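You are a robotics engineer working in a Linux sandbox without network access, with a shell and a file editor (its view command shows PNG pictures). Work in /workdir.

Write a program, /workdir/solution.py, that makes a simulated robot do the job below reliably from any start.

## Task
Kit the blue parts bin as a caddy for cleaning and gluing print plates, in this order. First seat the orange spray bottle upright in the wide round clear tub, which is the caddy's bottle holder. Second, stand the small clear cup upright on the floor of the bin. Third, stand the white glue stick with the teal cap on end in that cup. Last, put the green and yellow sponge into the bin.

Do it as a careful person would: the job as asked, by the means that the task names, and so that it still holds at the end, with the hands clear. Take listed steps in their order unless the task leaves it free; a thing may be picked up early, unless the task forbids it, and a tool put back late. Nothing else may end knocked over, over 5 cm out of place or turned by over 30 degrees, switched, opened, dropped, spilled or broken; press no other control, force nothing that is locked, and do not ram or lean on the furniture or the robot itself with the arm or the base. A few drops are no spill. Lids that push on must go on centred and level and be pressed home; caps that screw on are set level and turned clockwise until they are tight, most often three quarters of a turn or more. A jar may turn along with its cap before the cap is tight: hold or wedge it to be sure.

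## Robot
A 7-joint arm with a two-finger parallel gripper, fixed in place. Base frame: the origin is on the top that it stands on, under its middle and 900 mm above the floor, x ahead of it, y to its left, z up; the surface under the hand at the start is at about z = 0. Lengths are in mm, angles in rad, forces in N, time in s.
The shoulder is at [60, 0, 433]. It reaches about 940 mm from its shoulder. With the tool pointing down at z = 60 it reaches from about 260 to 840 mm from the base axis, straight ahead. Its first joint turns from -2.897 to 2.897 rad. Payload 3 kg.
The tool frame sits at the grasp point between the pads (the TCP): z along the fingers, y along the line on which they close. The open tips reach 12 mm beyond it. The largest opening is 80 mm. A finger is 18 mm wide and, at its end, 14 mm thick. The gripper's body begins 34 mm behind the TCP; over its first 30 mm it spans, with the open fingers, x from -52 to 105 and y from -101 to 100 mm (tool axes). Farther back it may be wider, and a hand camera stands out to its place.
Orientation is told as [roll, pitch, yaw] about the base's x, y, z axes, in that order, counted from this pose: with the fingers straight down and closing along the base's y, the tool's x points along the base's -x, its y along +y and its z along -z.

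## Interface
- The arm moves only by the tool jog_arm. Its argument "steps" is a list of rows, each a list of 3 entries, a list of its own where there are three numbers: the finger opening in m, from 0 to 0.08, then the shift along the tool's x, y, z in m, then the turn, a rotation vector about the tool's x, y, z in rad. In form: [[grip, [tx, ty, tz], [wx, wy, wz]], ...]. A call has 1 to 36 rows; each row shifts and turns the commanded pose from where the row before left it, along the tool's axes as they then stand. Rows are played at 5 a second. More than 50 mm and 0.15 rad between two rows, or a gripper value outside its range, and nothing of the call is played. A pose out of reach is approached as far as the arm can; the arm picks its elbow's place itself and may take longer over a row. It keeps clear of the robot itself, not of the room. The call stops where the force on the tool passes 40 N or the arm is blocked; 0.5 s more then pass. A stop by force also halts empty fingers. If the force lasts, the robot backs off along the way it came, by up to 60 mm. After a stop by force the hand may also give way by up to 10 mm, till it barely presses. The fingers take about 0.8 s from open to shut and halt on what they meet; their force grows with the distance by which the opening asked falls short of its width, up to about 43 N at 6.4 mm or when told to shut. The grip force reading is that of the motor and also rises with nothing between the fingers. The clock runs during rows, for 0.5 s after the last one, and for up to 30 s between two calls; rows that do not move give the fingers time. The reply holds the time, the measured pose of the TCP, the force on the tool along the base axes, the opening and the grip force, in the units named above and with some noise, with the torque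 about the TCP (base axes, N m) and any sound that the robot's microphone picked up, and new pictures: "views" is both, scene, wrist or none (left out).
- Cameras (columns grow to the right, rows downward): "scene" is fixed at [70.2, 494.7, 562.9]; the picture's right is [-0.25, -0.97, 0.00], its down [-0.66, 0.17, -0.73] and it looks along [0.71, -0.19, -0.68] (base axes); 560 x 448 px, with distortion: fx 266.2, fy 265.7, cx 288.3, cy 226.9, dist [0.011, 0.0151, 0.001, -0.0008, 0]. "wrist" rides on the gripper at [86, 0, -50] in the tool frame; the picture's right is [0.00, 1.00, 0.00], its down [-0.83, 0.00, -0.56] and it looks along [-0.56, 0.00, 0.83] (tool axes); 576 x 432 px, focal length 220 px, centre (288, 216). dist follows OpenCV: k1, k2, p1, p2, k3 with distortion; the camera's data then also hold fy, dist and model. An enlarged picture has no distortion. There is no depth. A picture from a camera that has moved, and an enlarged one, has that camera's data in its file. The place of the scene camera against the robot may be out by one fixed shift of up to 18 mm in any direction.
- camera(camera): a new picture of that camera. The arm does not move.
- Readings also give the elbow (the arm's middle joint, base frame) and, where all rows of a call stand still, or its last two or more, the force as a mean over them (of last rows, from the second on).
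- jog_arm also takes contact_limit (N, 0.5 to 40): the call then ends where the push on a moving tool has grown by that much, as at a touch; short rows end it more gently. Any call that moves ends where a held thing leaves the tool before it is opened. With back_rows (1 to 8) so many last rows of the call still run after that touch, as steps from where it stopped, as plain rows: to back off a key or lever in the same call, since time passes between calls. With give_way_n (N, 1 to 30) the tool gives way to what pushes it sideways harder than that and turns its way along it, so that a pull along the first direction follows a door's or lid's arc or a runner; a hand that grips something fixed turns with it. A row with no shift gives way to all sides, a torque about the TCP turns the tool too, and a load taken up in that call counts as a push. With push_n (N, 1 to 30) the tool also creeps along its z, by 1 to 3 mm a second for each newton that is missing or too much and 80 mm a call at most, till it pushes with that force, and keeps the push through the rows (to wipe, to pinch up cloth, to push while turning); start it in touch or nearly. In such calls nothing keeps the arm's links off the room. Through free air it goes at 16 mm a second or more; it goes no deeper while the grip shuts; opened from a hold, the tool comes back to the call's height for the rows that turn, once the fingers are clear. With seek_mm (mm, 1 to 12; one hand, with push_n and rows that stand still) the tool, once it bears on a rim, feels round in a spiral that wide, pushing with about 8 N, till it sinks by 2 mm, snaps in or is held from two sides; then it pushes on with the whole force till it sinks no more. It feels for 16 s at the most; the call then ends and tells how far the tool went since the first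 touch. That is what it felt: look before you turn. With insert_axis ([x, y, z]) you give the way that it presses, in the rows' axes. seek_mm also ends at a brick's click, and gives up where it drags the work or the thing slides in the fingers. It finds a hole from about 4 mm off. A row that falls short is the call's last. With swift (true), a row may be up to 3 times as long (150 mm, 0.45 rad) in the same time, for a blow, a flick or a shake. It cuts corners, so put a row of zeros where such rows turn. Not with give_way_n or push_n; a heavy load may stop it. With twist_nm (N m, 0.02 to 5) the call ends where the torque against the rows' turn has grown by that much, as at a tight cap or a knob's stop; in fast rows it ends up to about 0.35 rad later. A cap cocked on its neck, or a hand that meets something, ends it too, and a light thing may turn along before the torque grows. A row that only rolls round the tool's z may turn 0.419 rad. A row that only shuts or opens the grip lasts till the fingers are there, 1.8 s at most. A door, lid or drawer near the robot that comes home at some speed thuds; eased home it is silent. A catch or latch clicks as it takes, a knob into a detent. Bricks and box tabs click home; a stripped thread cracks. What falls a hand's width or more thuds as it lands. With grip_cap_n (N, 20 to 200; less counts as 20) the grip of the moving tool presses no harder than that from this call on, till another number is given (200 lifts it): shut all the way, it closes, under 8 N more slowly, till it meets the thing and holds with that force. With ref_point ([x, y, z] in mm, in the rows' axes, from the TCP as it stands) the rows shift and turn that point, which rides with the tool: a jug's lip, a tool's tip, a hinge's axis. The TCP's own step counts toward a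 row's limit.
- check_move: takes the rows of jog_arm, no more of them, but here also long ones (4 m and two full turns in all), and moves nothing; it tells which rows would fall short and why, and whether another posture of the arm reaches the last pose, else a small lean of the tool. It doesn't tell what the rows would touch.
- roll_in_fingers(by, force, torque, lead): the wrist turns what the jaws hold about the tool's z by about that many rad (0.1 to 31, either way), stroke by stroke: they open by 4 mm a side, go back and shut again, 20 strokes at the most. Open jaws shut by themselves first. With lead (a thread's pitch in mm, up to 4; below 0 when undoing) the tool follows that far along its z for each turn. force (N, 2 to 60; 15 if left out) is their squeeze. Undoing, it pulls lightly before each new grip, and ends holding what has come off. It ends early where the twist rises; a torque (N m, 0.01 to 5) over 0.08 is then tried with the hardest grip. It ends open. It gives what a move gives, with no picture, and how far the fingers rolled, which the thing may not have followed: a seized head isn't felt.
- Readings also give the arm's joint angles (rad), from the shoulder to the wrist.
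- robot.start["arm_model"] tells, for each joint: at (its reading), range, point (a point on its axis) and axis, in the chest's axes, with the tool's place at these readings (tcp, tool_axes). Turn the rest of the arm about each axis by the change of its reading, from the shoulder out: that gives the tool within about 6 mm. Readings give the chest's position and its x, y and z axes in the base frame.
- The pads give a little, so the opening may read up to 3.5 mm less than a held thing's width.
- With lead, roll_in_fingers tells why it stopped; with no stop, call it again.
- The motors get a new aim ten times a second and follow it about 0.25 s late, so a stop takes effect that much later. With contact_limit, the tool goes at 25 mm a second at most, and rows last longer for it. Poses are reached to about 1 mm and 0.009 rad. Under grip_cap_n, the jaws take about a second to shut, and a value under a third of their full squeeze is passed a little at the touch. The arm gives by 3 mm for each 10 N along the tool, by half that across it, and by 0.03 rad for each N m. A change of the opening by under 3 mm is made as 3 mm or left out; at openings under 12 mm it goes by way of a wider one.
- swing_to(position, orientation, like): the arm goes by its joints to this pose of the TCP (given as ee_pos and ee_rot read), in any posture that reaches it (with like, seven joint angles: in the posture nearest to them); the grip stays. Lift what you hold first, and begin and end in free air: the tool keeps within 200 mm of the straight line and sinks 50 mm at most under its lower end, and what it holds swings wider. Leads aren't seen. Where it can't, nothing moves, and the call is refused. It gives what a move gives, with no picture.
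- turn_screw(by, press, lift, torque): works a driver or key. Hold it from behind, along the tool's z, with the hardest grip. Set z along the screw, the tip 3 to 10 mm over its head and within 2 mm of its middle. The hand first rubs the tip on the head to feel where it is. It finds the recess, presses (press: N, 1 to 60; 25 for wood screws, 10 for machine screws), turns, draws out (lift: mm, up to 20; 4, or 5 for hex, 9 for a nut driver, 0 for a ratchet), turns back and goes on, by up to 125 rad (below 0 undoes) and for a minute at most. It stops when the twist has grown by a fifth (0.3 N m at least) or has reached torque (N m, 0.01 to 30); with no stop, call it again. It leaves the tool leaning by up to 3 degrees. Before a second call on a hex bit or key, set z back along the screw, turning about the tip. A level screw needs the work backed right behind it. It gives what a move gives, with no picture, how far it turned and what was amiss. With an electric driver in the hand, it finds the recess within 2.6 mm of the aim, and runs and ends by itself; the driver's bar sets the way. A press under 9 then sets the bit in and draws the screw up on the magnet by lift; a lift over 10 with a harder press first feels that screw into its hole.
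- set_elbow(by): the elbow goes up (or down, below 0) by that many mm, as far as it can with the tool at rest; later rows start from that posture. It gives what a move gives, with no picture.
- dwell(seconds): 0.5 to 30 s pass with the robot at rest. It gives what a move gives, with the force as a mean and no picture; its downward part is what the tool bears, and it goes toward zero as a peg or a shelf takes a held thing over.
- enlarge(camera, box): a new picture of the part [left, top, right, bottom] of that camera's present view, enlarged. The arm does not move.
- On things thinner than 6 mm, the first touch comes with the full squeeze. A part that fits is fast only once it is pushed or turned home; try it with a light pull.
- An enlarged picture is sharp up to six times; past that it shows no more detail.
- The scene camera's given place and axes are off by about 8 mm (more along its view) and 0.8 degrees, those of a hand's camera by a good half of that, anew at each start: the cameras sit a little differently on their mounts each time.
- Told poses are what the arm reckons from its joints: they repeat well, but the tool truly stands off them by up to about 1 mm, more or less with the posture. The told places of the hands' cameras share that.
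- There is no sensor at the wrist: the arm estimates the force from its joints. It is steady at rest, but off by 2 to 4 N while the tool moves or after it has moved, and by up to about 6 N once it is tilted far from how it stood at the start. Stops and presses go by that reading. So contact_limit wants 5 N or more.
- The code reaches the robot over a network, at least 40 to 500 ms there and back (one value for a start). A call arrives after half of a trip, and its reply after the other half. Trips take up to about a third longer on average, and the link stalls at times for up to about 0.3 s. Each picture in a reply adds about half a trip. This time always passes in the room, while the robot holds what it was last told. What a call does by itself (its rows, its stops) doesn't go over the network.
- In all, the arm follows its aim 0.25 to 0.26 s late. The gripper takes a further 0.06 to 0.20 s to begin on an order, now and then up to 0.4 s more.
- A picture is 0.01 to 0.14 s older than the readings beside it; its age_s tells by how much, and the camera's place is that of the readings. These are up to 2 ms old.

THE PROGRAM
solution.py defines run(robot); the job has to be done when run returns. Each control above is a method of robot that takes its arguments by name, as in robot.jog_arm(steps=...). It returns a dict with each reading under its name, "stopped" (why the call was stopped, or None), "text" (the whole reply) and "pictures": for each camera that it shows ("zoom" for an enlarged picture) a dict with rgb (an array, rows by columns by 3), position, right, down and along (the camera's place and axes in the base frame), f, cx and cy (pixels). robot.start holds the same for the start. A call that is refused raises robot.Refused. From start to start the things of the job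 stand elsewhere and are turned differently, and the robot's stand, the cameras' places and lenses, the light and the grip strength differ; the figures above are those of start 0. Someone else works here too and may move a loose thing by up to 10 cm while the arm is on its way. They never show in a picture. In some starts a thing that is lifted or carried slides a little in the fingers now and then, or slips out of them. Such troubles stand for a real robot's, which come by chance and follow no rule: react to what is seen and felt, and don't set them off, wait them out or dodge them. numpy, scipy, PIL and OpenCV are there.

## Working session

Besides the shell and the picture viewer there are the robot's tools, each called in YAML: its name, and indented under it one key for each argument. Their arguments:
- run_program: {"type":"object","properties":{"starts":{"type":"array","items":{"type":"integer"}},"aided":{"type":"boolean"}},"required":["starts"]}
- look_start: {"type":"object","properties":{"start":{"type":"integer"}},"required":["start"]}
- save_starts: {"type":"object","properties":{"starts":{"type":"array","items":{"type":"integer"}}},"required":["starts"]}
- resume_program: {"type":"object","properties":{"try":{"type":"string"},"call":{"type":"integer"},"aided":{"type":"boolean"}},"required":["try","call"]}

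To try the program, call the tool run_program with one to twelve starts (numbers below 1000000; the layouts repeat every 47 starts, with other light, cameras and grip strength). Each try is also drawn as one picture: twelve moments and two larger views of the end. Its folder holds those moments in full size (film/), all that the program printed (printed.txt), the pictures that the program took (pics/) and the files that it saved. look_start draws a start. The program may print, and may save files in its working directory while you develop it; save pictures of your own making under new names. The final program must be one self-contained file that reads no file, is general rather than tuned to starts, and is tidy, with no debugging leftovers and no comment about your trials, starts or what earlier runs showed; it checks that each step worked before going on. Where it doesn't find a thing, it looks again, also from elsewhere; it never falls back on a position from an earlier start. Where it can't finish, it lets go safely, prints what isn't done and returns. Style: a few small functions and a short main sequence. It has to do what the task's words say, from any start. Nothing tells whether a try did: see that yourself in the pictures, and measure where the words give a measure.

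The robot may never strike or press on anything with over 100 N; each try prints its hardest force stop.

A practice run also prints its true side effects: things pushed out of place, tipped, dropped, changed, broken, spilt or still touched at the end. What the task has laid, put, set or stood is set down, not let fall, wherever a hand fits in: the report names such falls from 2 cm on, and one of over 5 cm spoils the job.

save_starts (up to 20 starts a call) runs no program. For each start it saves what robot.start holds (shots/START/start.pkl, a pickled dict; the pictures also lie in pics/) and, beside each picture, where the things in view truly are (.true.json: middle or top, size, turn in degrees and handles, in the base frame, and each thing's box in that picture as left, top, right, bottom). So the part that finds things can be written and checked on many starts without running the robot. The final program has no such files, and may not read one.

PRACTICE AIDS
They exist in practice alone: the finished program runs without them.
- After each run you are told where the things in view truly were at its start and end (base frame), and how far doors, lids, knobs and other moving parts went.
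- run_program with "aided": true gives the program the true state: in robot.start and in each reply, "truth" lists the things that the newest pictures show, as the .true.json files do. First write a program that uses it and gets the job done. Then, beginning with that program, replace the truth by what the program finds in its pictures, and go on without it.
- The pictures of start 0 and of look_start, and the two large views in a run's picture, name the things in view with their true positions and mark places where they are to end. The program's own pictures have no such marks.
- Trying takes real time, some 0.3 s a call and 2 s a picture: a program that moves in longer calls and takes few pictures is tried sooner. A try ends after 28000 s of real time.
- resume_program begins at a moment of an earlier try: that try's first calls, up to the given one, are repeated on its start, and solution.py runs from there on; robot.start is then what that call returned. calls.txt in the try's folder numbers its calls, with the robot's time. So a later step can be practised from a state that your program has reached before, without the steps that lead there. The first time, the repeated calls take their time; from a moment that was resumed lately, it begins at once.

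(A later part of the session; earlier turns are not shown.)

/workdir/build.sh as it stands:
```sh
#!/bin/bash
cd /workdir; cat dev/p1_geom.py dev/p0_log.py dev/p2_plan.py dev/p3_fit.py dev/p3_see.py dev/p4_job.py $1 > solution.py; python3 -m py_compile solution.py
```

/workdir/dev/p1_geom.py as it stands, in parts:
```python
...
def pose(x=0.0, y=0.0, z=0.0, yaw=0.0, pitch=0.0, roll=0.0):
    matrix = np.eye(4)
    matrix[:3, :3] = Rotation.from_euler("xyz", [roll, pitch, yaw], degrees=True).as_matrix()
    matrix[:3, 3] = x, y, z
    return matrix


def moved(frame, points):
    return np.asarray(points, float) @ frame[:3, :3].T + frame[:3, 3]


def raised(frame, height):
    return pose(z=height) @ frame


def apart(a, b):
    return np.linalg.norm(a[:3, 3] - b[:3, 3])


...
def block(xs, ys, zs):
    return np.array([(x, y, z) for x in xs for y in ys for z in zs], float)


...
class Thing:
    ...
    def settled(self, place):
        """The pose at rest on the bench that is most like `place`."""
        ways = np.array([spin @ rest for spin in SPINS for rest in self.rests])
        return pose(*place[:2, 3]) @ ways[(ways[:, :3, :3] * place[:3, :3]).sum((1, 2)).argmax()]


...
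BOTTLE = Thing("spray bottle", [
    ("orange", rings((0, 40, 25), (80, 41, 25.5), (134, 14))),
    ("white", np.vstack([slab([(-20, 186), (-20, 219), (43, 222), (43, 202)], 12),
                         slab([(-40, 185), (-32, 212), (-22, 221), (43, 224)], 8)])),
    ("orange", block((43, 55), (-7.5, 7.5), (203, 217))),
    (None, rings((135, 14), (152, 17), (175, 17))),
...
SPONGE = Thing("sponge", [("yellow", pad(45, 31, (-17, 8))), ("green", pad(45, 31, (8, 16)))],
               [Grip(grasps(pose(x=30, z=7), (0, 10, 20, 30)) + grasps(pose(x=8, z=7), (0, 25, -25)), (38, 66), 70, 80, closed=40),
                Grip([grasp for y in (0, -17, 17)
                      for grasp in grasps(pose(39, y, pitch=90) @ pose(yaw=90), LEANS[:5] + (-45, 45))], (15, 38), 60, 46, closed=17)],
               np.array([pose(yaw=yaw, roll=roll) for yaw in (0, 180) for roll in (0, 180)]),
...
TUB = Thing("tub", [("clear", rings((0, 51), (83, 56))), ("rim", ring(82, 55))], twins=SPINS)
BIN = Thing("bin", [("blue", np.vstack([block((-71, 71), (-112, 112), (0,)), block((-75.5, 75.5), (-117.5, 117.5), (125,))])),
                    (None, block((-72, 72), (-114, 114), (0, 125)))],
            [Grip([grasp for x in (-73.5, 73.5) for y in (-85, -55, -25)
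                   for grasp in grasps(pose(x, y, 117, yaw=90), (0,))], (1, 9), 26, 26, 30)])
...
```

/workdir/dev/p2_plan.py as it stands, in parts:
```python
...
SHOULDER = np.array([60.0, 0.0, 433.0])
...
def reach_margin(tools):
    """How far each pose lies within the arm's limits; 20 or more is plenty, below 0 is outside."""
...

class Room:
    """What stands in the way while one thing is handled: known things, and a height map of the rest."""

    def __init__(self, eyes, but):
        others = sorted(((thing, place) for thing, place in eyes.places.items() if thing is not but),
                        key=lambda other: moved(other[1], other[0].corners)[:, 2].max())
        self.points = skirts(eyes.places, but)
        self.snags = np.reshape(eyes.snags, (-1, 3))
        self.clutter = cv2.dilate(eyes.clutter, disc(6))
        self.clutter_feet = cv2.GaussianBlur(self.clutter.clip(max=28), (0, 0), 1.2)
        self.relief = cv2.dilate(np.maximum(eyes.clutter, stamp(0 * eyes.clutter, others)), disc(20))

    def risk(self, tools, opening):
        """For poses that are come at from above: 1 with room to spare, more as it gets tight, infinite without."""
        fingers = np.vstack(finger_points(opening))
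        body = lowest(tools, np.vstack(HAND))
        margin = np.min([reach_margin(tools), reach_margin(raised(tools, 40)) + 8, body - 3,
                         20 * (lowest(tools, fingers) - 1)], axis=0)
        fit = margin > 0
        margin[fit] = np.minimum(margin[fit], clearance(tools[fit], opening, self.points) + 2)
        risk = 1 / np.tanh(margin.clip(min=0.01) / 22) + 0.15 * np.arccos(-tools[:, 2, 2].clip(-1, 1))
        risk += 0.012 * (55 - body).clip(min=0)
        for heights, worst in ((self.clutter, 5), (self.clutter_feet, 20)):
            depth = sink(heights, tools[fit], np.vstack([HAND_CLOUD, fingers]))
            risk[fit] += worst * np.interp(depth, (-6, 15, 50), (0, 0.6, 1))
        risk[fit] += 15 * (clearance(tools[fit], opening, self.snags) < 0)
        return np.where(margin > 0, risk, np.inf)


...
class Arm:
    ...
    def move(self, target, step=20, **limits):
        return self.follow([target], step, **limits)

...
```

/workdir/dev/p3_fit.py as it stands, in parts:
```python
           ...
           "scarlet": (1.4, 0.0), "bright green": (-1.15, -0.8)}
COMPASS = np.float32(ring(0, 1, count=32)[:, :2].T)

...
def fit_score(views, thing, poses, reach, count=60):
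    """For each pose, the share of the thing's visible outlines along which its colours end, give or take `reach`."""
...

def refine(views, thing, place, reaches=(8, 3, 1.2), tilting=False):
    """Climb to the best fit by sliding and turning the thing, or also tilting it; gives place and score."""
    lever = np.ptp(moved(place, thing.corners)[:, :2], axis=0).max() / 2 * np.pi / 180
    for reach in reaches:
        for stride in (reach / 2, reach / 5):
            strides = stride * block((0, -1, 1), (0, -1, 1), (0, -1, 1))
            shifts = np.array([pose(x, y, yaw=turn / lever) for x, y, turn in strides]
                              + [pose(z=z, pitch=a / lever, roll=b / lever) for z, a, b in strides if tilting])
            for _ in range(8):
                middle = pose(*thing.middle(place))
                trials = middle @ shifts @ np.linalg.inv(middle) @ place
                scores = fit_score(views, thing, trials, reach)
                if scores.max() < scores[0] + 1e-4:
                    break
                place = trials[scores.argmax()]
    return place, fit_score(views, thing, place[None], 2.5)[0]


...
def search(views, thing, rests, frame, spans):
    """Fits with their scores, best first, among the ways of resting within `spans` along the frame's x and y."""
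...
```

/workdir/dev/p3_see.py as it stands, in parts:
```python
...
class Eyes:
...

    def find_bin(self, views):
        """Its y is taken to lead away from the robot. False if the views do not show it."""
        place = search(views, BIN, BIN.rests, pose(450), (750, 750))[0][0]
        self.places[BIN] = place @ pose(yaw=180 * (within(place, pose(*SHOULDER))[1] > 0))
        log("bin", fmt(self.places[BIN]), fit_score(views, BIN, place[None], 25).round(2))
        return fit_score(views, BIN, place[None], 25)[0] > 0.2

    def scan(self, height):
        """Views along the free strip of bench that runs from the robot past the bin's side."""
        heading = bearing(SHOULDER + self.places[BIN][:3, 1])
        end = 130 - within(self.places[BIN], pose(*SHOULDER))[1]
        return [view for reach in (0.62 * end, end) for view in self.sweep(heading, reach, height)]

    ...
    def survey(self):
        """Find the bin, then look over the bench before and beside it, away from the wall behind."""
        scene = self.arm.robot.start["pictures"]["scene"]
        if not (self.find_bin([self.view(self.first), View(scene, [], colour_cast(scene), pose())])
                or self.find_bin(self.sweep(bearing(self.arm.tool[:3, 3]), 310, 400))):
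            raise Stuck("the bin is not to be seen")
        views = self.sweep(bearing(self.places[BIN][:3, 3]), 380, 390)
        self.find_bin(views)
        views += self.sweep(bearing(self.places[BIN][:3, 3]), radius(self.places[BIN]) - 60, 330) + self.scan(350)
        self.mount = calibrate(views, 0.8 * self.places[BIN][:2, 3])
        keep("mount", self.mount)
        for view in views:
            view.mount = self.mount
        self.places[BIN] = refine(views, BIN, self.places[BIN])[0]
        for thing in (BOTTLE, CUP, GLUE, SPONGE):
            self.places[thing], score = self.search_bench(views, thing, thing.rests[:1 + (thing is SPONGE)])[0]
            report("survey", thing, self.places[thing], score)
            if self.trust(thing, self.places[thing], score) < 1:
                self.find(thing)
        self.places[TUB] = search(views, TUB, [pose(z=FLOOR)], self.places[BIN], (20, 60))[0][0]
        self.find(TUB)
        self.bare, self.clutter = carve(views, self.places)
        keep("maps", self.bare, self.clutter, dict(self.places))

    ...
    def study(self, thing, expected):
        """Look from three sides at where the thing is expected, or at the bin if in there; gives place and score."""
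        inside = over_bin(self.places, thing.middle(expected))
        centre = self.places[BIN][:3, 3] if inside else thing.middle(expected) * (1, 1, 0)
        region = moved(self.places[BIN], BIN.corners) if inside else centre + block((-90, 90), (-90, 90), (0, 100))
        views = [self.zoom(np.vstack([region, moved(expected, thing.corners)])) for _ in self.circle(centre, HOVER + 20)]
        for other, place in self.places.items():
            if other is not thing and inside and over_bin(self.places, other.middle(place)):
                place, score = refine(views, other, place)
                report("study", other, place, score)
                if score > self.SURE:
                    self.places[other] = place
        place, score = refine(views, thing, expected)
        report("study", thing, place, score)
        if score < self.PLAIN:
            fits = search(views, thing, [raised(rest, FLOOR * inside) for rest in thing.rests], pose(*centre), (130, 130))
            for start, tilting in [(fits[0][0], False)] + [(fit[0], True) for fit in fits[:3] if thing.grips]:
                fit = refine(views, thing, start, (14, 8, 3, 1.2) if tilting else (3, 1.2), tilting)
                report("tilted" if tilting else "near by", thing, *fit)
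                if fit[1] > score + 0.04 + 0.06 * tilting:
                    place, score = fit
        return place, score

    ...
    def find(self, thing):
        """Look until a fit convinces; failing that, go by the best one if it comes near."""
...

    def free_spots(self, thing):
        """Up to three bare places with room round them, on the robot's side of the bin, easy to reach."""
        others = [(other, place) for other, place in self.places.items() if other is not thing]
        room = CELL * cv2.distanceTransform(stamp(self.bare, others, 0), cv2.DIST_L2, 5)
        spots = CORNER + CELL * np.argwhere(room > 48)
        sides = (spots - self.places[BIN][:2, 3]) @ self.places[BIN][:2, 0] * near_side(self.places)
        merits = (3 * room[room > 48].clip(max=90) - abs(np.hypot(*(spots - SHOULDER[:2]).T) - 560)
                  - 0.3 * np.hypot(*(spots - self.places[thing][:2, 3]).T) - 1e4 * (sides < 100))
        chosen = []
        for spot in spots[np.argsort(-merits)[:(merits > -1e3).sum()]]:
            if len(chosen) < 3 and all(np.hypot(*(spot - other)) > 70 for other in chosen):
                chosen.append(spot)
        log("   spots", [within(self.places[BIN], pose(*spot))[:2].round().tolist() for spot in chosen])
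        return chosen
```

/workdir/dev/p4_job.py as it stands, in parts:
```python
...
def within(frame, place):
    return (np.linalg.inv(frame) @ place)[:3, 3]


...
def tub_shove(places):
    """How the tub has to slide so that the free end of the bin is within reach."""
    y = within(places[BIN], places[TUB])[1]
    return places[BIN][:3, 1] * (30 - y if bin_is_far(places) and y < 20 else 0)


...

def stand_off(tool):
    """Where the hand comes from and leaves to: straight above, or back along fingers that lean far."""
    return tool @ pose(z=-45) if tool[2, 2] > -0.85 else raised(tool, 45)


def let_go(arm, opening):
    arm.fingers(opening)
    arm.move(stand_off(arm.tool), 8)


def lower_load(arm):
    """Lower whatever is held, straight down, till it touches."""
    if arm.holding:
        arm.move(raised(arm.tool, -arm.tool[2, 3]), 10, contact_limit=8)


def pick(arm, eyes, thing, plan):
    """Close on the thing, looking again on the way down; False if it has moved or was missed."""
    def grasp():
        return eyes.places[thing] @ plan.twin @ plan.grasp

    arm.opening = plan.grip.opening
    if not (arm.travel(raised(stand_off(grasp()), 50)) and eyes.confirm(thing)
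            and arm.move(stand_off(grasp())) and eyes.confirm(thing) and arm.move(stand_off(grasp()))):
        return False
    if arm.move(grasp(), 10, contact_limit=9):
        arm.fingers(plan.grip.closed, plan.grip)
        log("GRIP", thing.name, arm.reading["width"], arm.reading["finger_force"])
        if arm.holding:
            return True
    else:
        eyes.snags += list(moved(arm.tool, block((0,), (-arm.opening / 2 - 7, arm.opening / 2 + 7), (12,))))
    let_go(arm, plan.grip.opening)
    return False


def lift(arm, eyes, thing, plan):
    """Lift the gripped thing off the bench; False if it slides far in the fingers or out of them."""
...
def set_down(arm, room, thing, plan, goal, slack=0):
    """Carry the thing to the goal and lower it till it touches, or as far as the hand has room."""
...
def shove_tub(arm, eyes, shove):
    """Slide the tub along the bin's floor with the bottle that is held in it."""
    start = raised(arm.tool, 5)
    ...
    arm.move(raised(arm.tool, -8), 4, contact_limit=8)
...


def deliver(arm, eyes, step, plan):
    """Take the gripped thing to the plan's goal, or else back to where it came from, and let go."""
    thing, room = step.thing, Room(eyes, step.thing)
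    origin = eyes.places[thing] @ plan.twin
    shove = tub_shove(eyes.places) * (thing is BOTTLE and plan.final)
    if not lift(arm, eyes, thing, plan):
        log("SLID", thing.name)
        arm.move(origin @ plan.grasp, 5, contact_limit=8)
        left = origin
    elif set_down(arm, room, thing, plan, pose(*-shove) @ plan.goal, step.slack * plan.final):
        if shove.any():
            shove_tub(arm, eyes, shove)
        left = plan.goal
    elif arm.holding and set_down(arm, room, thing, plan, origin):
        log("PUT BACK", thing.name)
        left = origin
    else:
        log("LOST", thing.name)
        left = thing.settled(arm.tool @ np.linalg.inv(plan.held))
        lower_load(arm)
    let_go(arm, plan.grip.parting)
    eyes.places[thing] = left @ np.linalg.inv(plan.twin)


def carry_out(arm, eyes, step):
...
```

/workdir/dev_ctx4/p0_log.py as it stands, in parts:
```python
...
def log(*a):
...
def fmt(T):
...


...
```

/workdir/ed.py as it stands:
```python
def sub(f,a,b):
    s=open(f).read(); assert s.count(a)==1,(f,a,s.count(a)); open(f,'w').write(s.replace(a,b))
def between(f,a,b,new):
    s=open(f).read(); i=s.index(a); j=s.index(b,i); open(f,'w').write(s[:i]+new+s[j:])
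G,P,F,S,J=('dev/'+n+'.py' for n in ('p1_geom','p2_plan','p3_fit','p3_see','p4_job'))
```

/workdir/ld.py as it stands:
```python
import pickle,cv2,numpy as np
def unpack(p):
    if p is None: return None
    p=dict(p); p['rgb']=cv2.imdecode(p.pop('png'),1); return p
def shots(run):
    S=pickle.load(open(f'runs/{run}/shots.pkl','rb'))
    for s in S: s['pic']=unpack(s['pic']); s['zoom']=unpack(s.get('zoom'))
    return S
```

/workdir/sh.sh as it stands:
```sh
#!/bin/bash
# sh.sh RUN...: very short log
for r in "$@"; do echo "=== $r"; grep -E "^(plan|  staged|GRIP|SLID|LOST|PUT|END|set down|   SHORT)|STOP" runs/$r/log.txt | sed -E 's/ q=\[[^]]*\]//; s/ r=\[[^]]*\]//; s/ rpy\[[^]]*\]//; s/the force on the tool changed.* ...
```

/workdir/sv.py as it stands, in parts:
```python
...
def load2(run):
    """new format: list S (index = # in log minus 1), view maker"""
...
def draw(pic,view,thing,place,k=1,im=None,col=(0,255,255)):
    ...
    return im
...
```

```bash
cd /workdir && grep -E "^bin|^mount|search bin" runs/017_start11/log.txt | cut -c1-250; cat > t25.py <<'E'
from sv import *
run=sys.argv[1]
S,V=load2(run); n=[i for i,s in enumerate(S) if s['tag']=='mount'][0]; views=[V(i) for i in range(n)]; T=S[n-1]['T']; B=T[BIN]
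B=B@pose(yaw=180*(within(B,pose(*SHOULDER))[1]>0))
for r in (25,8,2.5): print(r,[round(fit_score(views[:3],BIN,(B@pose(y=y))[None],r)[0],2) for y in range(-80,90,10)]); print(r,[round(fit_score(views,BIN,(B@pose(y=y))[None],r)[0],2) for y in range(-80,90,10)])
ims=[np.hstack([draw(None,v,BIN,B),np.uint8(v.maps['cool']*255)[...,None].repeat(3,2)]) for v in views[:6]]
cv2.imwrite('m.png',np.vstack([np.hstack(ims[k:k+2]) for k in (0,2,4)]))
E
python t25.py 017_start11 | sed 's/np.float64//g'
```

```text
      search bin [([747.0, -294.0, 0.0], np.float64(0.32)), ([747.0, -294.0, 0.0], np.float64(0.32)), ([805.0, -252.0, 0.0], np.float64(0.13)), ([805.0, -252.0, 0.0], np.float64(0.13))]
bin [746.8, -294.0, 0.0] rpy[0.0, 0.0, -90.0] [0.65]
      search bin [([855.0, -297.0, 0.0], np.float64(0.2)), ([855.0, -297.0, 0.0], np.float64(0.2)), ([855.0, -297.0, -0.0], np.float64(0.2)), ([855.0, -297.0, -0.0], np.float64(0.2))]
bin [854.9, -296.8, 0.0] rpy[0.0, 0.0, -90.3] [0.39]
mount [-0.9   6.13 -3.65  0.03 -0.88  2.  ]
25 [(0.29), (0.31), (0.33), (0.33), (0.36), (0.43), (0.51), (0.64), (0.73), (0.66), (0.58), (0.52), (0.45), (0.42), (0.39), (0.36), (0.33)]
25 [(0.24), (0.27), (0.31), (0.33), (0.35), (0.4), (0.47), (0.57), (0.66), (0.62), (0.51), (0.42), (0.37), (0.34), (0.32), (0.3), (0.27)]
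8 [(0.22), (0.23), (0.26), (0.27), (0.29), (0.27), (0.29), (0.45), (0.68), (0.45), (0.34), (0.33), (0.33), (0.33), (0.3), (0.27), (0.25)]
8 [(0.23), (0.25), (0.27), (0.29), (0.3), (0.31), (0.33), (0.42), (0.6), (0.44), (0.34), (0.32), (0.31), (0.29), (0.28), (0.26), (0.24)]
2.5 [(0.14), (0.14), (0.16), (0.17), (0.18), (0.18), (0.18), (0.23), (0.46), (0.22), (0.21), (0.2), (0.21), (0.2), (0.18), (0.17), (0.16)]
2.5 [(0.16), (0.17), (0.18), (0.2), (0.2), (0.21), (0.22), (0.25), (0.42), (0.25), (0.23), (0.22), (0.22), (0.2), (0.19), (0.18), (0.17)]
```

View /workdir/m.png

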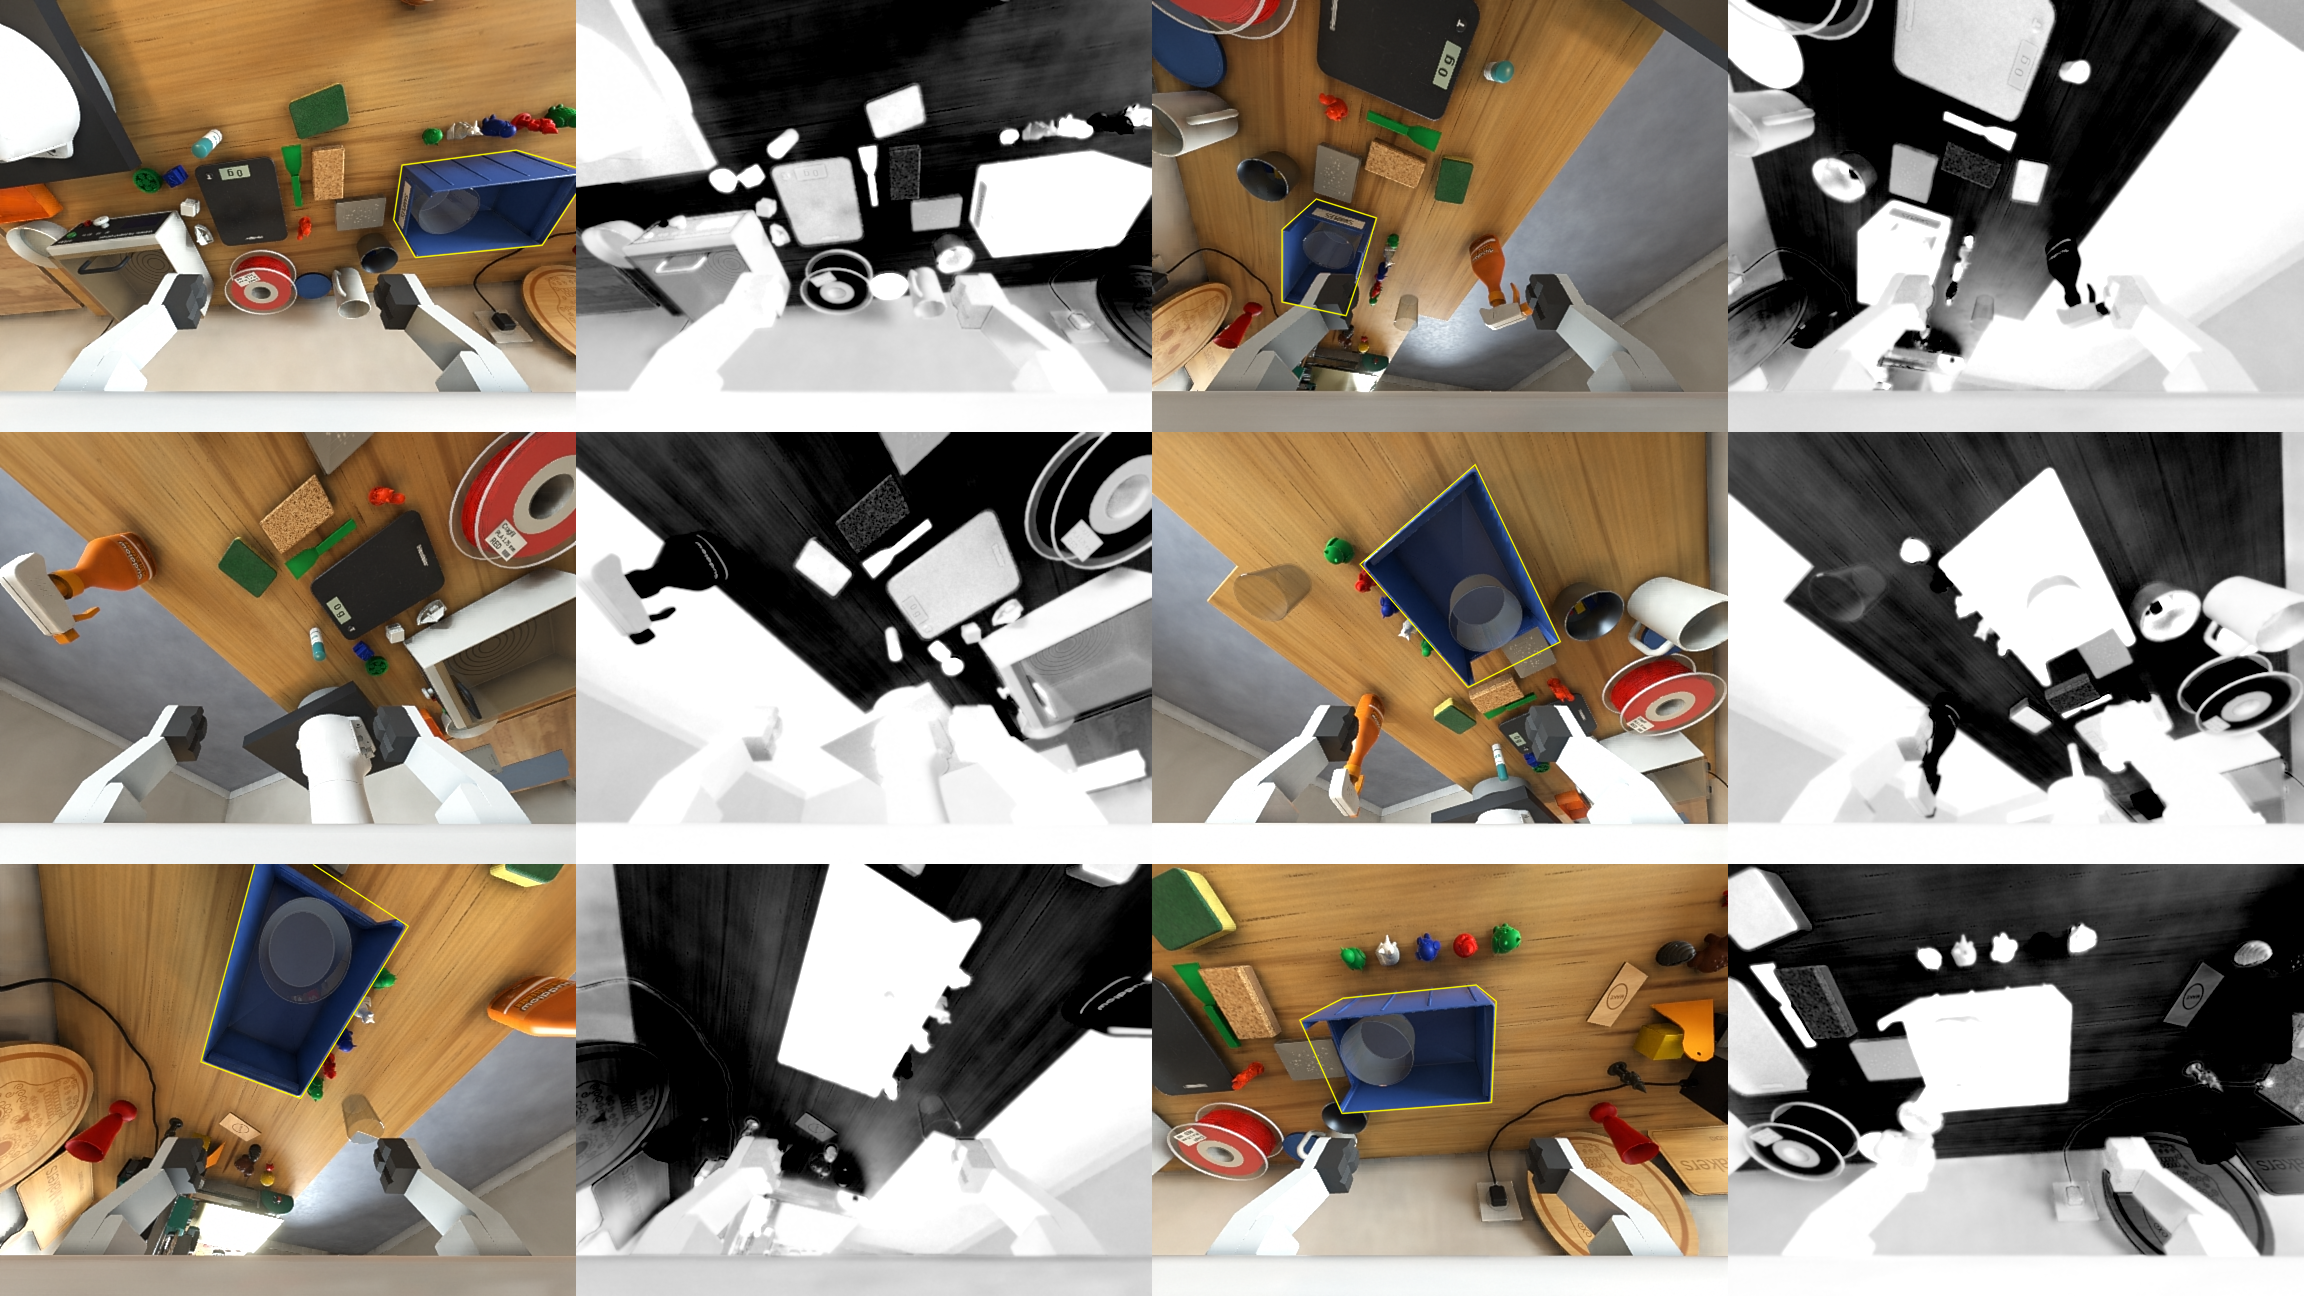

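```bash
cd /workdir && grep -B8 -A8 "SHORT" runs/017_start2/log.txt | sed -E 's/ F=\[[^]]*\]//' | cut -c1-260; echo; grep -B3 -A5 "held thing left" runs/017_start2/log.txt runs/017_start8/log.txt | sed -E 's/ q=\[[^]]*\]//; s/runs[^ ]* //' | cut -c1-330; grep -h -B2 "GRIP sponge" runs/017*/log.txt | sed -E 's/ q=\[[^]]*\]//; s/ p=\[[^]]*\]//; s/ r=\[[^]]*\]//' | cut -c1-100
```

```text
   carry heights [51, 51, 52, 54, 54, 53, 53, 47, 42, 43, 41, 44, 52, 50, 52, 50, 51, 49, 47, 36, 33, 32, 32, 37, 38, 38, 41, 48, 48, 47, 47, 47, 47, 47, 47, 46, 45, 43, 37, 31, 28, 26, 26, 26, 26, 26, 26, 26, 26, 26, 26, 26, 26, 26, 26, 29, 40, 41, 42, 42, 42
   jog 32 {} t=478.6 p=[493.8, 381.4, 118.3] r=[-0.007, 0.824, 0.37] w=41.3 ff=5.3 q=[0.48, 1.09, 0.25, 1.22, 0.01, 1.65, 0.31]
   jog 29 {} t=485.1 p=[432.4, 349.1, 117.3] r=[0.538, 1.567, 2.113] w=41.3 ff=4.8 q=[0.96, 1.35, 0.11, 1.04, -0.77, 2.22, -0.41]
   jog 2 {'contact_limit': 14} t=486.6 p=[432.1, 348.9, 101.2] r=[0.483, 1.567, 2.061] w=41.3 ff=5.4 q=[0.97, 1.4, 0.1, 0.99, -0.77, 2.22, -0.42]
   jog 6 {'contact_limit': 8} t=488.5 p=[432.4, 349.1, 75.2] r=[-1.749, 1.564, -0.181] w=41.3 ff=5.4 q=[0.99, 1.52, 0.08, 0.84, -0.76, 2.24, -0.44]
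   jog 1 {'grip_cap_n': 200} t=489.9 p=[432.3, 348.7, 74.5] r=[-1.859, 1.564, -0.292] w=79.9 ff=0.1 q=[0.99, 1.52, 0.08, 0.84, -0.76, 2.24, -0.44]
   jog 2 {} t=491.1 p=[432.3, 348.7, 74.6] r=[-1.857, 1.564, -0.288] w=79.9 ff=0.1 q=[0.99, 1.52, 0.08, 0.84, -0.76, 2.24, -0.44]
   jog 6 {} t=493.0 p=[431.5, 368.9, 75.4] r=[-3.067, 1.567, -1.497] w=79.9 ff=0.0 q=[1.16, 1.72, -0.32, 0.51, -0.47, 2.31, -0.66] TEXT out of reach, approached as far as the arm can: row 4 (row 4: joint 2 at its end (1 is at the shoulder); short by 9.0 mm and
   SHORT 24.8
   jog 32 {} t=500.2 p=[416.8, 367.4, 300.3] r=[0.0, 0.943, 0.712] w=79.9 ff=0.0 q=[1.02, 0.69, -0.31, 1.48, 0.18, 1.96, -0.06]
   elbow t=501.2 p=[417.0, 367.4, 300.5] r=[0.0, 0.943, 0.714] w=79.9 ff=0.2 q=[1.02, 0.69, -0.31, 1.48, 0.18, 1.96, -0.06] TEXT out of reach, approached as far as the arm can: row 1
   jog 31 {} t=508.2 p=[398.7, 362.2, 299.8] r=[0.003, 0.0, -0.569] w=79.9 ff=0.0 q=[1.24, 0.04, -0.42, 2.4, 0.03, 0.7, 1.37]
   elbow t=509.3 p=[398.7, 362.3, 299.8] r=[0.003, 0.0, -0.569] w=79.9 ff=0.0 q=[1.24, 0.04, -0.42, 2.4, 0.03, 0.7, 1.37] TEXT out of reach, approached as far as the arm can: row 1
   jog 1 {} t=510.2 p=[397.4, 362.7, 299.7] r=[0.003, 0.0, -0.569] w=79.9 ff=0.1 q=[1.25, 0.04, -0.42, 2.4, 0.03, 0.7, 1.37]
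   jog 32 {} t=517.9 p=[431.2, 302.0, 300.1] r=[0.0, 0.003, 1.527] w=79.9 ff=0.2 q=[1.07, -0.0, -0.39, 2.45, -0.01, 0.7, -0.84]
   elbow t=519.0 p=[431.1, 302.1, 300.1] r=[0.0, 0.005, 1.527] w=79.9 ff=0.0 q=[1.07, -0.0, -0.39, 2.45, -0.01, 0.7, -0.84] TEXT out of reach, approached as far as the arm can: row 1
   jog 1 {} t=519.9 p=[429.7, 301.9, 300.0] r=[-0.002, 0.003, 1.527] w=79.9 ff=0.1 q=[1.08, -0.01, -0.39, 2.45, -0.01, 0.7, -0.83]

#52 confirm sponge 0.65 [430.1, 340.3, 48.0] rpy[-89.8, -90.0, 0.0] err [-0.9, -0.7, 0.0] yaw -0.7
  jog 1 {} t=554.3 p=[412.9, 340.4, 132.1] r=[0.0, -0.169, 0.007] F=[2.6, -0.8, 2.8] w=59.9 ff=0.0
  jog 5 {'contact_limit': 9} t=556.9 p=[413.0, 340.3, 87.1] r=[-0.005, -0.178, 0.007] F=[4.1, -0.2, 0.7] w=59.9 ff=0.1
  jog 1 {'grip_cap_n': 20} t=559.6 p=[413.1, 340.3, 87.3] r=[-0.005, -0.178, 0.009] F=[3.8, -0.3, 0.9] w=18.9 ff=5.8 STOP stopped in row 1: the held thing left the tool; the commanded pose is now the measured one
  jog 2 {} t=560.8 p=[413.1, 340.3, 87.3] r=[-0.005, -0.178, 0.009] F=[3.8, -0.2, 0.8] w=18.9 ff=6.0
sponge 18.9 6.0
#53 sag sponge 0.44 [430.2, 340.2, 47.9] rpy[144.8, -89.7, 125.6] err [-0.8, -0.8, 0.9] yaw -0.4 0.5
  jog 4 {} t=562.8 p=[413.2, 340.4, 113.4] r=[-0.004, -0.178, 0.009] F=[2.9, 0.3, 0.5] w=18.9 ff=6.0
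#54 sag sponge 0.44 [430.2, 340.2, 73.9] rpy[144.8, -89.7, 125.6] err [0.2, -0.8, 0.9] yaw -1.4 0.5
--
#45 confirm sponge 0.77 [488.6, 202.6, 16.5] rpy[0.0, 0.0, 55.2] err [0.6, -2.4, 0.5] yaw -0.2
  jog 1 {} t=455.9 p=[470.8, 177.4, 69.3] r=[0.0, -0.002, 0.969] F=[0.2, 1.2, 1.5] w=69.5 ff=0.1
  jog 5 {'contact_limit': 9} t=458.6 p=[471.2, 178.5, 22.7] r=[0.0, -0.001, 0.96] F=[2.1, -1.3, 2.2] w=69.5 ff=0.1
  jog 1 {'grip_cap_n': 20} t=461.1 p=[471.2, 178.5, 23.4] r=[0.0, -0.001, 0.96] F=[1.9, -1.4, 2.7] w=32.5 ff=9.5 STOP stopped in row 1: the held thing left the tool; the commanded pose is now the measured one
  jog 2 {} t=462.3 p=[471.3, 178.6, 23.3] r=[0.0, -0.001, 0.96] F=[2.0, -1.3, 2.3] w=41.2 ff=6.0
sponge 41.2 6.0
#46 sag sponge 0.21 [488.5, 203.2, 18.8] rpy[-0.0, -0.1, 55.0] err [-0.5, -2.8, 1.8] yaw 4.6 -2.5
  jog 4 {} t=464.6 p=[470.5, 178.1, 48.6] r=[0.0, -0.001, 0.96] F=[1.2, -0.2, 0.2] w=41.2 ff=5.8
#47 sag sponge 0.40 [488.5, 203.2, 41.8] rpy[-0.0, -0.1, 55.0] err [0.5, -2.8, 0.8] yaw 4.6 0.5
   jog 1 {'grip_cap_n': 20} t=394.1 F=[-0.4, -1.1, 3.2] w=41.3 ff=6.1
   jog 2 {} t=395.2 F=[-0.4, -1.1, 3.2] w=41.3 ff=6.1
GRIP sponge 41.3 6.1
--
   jog 1 {'grip_cap_n': 20} t=472.4 F=[-0.6, -1.2, 1.2] w=17.8 ff=6.3
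   jog 2 {} t=473.4 F=[-0.5, -1.1, 1.1] w=17.8 ff=6.5
GRIP sponge 17.8 6.5
--
   jog 1 {'grip_cap_n': 20} t=467.7 F=[0.8, 0.4, 1.5] w=41.6 ff=5.8
   jog 2 {} t=468.8 F=[1.1, 0.6, 1.3] w=41.6 ff=5.6
GRIP sponge 41.6 5.6
--
   jog 1 {'grip_cap_n': 20} t=559.6 F=[3.8, -0.3, 0.9] w=18.9 ff=5.8 STOP stopped in row 1: the held
   jog 2 {} t=560.8 F=[3.8, -0.2, 0.8] w=18.9 ff=6.0
GRIP sponge 18.9 6.0
--
   jog 1 {'grip_cap_n': 20} t=405.1 F=[1.0, 2.1, 2.7] w=40.5 ff=5.9
   jog 2 {} t=406.1 F=[1.0, 2.2, 2.8] w=40.5 ff=5.8
GRIP sponge 40.5 5.8
--
   jog 1 {'grip_cap_n': 20} t=482.1 F=[1.8, -0.1, 1.1] w=17.5 ff=5.8
   jog 2 {} t=483.1 F=[1.7, -0.1, 1.1] w=17.5 ff=6.6
GRIP sponge 17.5 6.6
--
   jog 1 {'grip_cap_n': 20} t=461.1 F=[1.9, -1.4, 2.7] w=32.5 ff=9.5 STOP stopped in row 1: the held
   jog 2 {} t=462.3 F=[2.0, -1.3, 2.3] w=41.2 ff=6.0
GRIP sponge 41.2 6.0
--
   jog 1 {'grip_cap_n': 20} t=544.5 F=[1.0, -0.4, 1.2] w=17.5 ff=6.5
   jog 2 {} t=545.7 F=[1.1, -0.4, 1.2] w=17.5 ff=6.6
GRIP sponge 17.5 6.6
--
   jog 1 {'grip_cap_n': 20} t=422.9 F=[-0.5, -1.5, 0.0] w=42.0 ff=6.0
   jog 2 {} t=423.9 F=[-0.5, -1.6, 0.0] w=42.0 ff=6.0
GRIP sponge 42.0 6.0
--
   jog 1 {'grip_cap_n': 20} t=497.2 F=[-1.8, 0.3, -1.2] w=18.8 ff=7.0
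   jog 2 {} t=498.2 F=[-1.9, 0.4, -1.1] w=18.8 ff=6.4
GRIP sponge 18.8 6.4
```

```bash
cd /workdir && python - <<'E'
from ed import *
between(J,"def stand_off(tool):","def let_go(","")
sub(P,"class Room:",'''def stand_off(tools):
    """Where the hand comes from and leaves to: straight above, or back along fingers that lean far."""
    return np.where(tools[..., 2:3, 2:3] > -0.85, tools @ pose(z=-45), raised(tools, 45))


class Room:''')
sub(P,'''reach_margin(raised(tools, 40)) + 8, body - 3,
                         20 *''','''reach_margin(raised(tools, 40)) + 8, reach_margin(stand_off(tools)) + 8,
                         body - 3, 20 *''')
sub(G,"70, 80, closed=40)","70, 80, 200, 40)")
sub(G,"60, 46, closed=17)","60, 46, 200, 17)")
between(S,"    def find_bin(self, views):","    def scan(",'''    def find_bin(self, views):
        """Its y is taken to lead away from the robot. False if the views do not show it."""
        fits = search(views, BIN, BIN.rests, pose(450), (750, 750))
        fits += [refine(views, BIN, self.places[BIN], WIDE)] if self.places else []
        place = max(fits, key=lambda fit: fit[1])[0]
        self.places[BIN] = place @ pose(yaw=180 * (within(place, pose(*SHOULDER))[1] > 0))
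        log("bin", fmt(self.places[BIN]), fit_score(views, BIN, place[None], 25).round(2))
        return fit_score(views, BIN, place[None], 25)[0] > 0.2

''')
sub(S,"        self.places[BIN] = refine(views, BIN, self.places[BIN])[0]\n","        self.find_bin(views)\n")
sub(S,"place, score = refine(views, other, place)","place, score = refine(views, other, place, WIDE if other is BIN else CLOSE)")
sub(F,"reaches=(8, 3, 1.2), tilting","reaches=CLOSE, tilting")
sub(F,"COMPASS =","CLOSE, WIDE = (8, 3, 1.2), (30, 14, 8, 3, 1.2)      # how far a fit reaches for edges, round by round\nCOMPASS =")
sub(S,"(14, 8, 3, 1.2) if tilting else (3, 1.2)","WIDE[1:] if tilting else CLOSE[1:]")
sub(J,'''    eyes.places[thing] = left @ np.linalg.inv(plan.twin)
''','''    eyes.places[thing] = left @ np.linalg.inv(plan.twin)
    if blocked: eyes.find(TUB)
''') if 0 else None
E
sed -n '/^def deliver/,/^def draw_bin/p' dev/p4_job.py
```

```text
def deliver(arm, eyes, step, plan):
    """Take the gripped thing to the plan's goal, or else back to where it came from, and let go."""
    thing, room = step.thing, Room(eyes, step.thing)
    origin = eyes.places[thing] @ plan.twin
    shove = tub_shove(eyes.places) * (thing is BOTTLE and plan.final)
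    if not lift(arm, eyes, thing, plan):
        log("SLID", thing.name)
        arm.move(origin @ plan.grasp, 5, contact_limit=8)
        left = origin
    elif set_down(arm, room, thing, plan, pose(*-shove) @ plan.goal, step.slack * plan.final):
        if shove.any():
            shove_tub(arm, eyes, shove)
        left = plan.goal
    elif arm.holding and set_down(arm, room, thing, plan, origin):
        log("PUT BACK", thing.name)
        left = origin
    else:
        log("LOST", thing.name)
        left = thing.settled(arm.tool @ np.linalg.inv(plan.held))
        lower_load(arm)
    let_go(arm, plan.grip.parting)
    eyes.places[thing] = left @ np.linalg.inv(plan.twin)


def carry_out(arm, eyes, step):
    thing = step.thing
    for _ in range(9):
        if step.done(eyes.places):
            return
        plan = make_plan(step, eyes)
        if plan: log("  grasp", fmt(plan.grasp), "goal in bin", fmt(np.linalg.inv(eyes.places[BIN]) @ plan.goal), plan.final)
        if plan and pick(arm, eyes, thing, plan):
            deliver(arm, eyes, step, plan)
        eyes.find(thing)
    if not step.done(eyes.places):
        raise Stuck(f"the {thing.name} did not get to its place")


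def draw_bin_nearer(arm, eyes):
```

```bash
cd /workdir && python - <<'E'
from ed import *
between(J,"def deliver(arm","def carry_out(",'''def deliver(arm, eyes, step, plan):
    """Take the gripped thing to the plan's goal, or else back to where it came from, and let go."""
    thing, room = step.thing, Room(eyes, step.thing)
    left = eyes.places[thing] @ plan.twin
    shove = tub_shove(eyes.places) * (thing is BOTTLE and plan.final)
    blocked = False
    if not lift(arm, eyes, thing, plan):
        log("SLID", thing.name)
        arm.move(left @ plan.grasp, 5, contact_limit=8)
    elif set_down(arm, room, thing, plan, pose(*-shove) @ plan.goal, step.slack * plan.final):
        left = plan.goal
        if shove.any():
            shove_tub(arm, eyes, shove)
    else:
        blocked = arm.holding
        log("BLOCKED" if blocked else "LOST", thing.name)
        if blocked:
            eyes.note_snag()
        if not (blocked and set_down(arm, room, thing, plan, left)):
            left = thing.settled(arm.tool @ np.linalg.inv(plan.held))
            lower_load(arm)
    let_go(arm, plan.grip.parting)
    eyes.places[thing] = left @ np.linalg.inv(plan.twin)
    if blocked:
        eyes.find(TUB)      # looks the whole bin over again


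''')
sub(J,"        eyes.snags += list(moved(arm.tool, block((0,), (-arm.opening / 2 - 7, arm.opening / 2 + 7), (12,))))\n","        eyes.note_snag()\n")
sub(S,"    def free_spots(self, thing):",'''    def note_snag(self):
        tip = self.arm.opening / 2 + 7
        self.snags += list(moved(self.arm.tool, block((0,), (-tip, tip), (12,))))

    def free_spots(self, thing):''')
E
./build.sh; python -c "import solution"; sed -i 's/|PUT|/|BLOCKED|/' sh.sh
cat > t26.py <<'E'
from sv import *
class E0(Eyes):
    def __init__(s): s.places={}
for run in sys.argv[1:]:
    S,V=load2(run); n=[i for i,s in enumerate(S) if s['tag']=='mount'][0]; views=[V(i) for i in range(n)]; B=S[n-1]['T'][BIN]
    e=E0(); t0=time.time(); e.find_bin(views); a=apart(e.places[BIN],B); t1=time.time()-t0
    e.places[BIN]=B@pose(y=100); e.find_bin(views); b=apart(e.places[BIN],B)
    print(run,round(a,1),round(b,1),round(t1,1),round(apart(refine(views,BIN,B@pose(y=100),WIDE)[0],B),1),round(apart(refine(views,BIN,B@pose(y=-100),WIDE)[0],B),1))
E
python t26.py 017_start{11,1,2,4} 016_start27
```

```text
017_start11 0.7 0.9 0.8 0.9 0.8
017_start1 1.0 1.1 0.7 1.1 1.2
017_start2 1.6 1.6 0.6 1.5 1.5
017_start4 0.3 0.5 0.6 0.5 0.5
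016_start27 1.5 1.4 0.7 1.4 1.6
```

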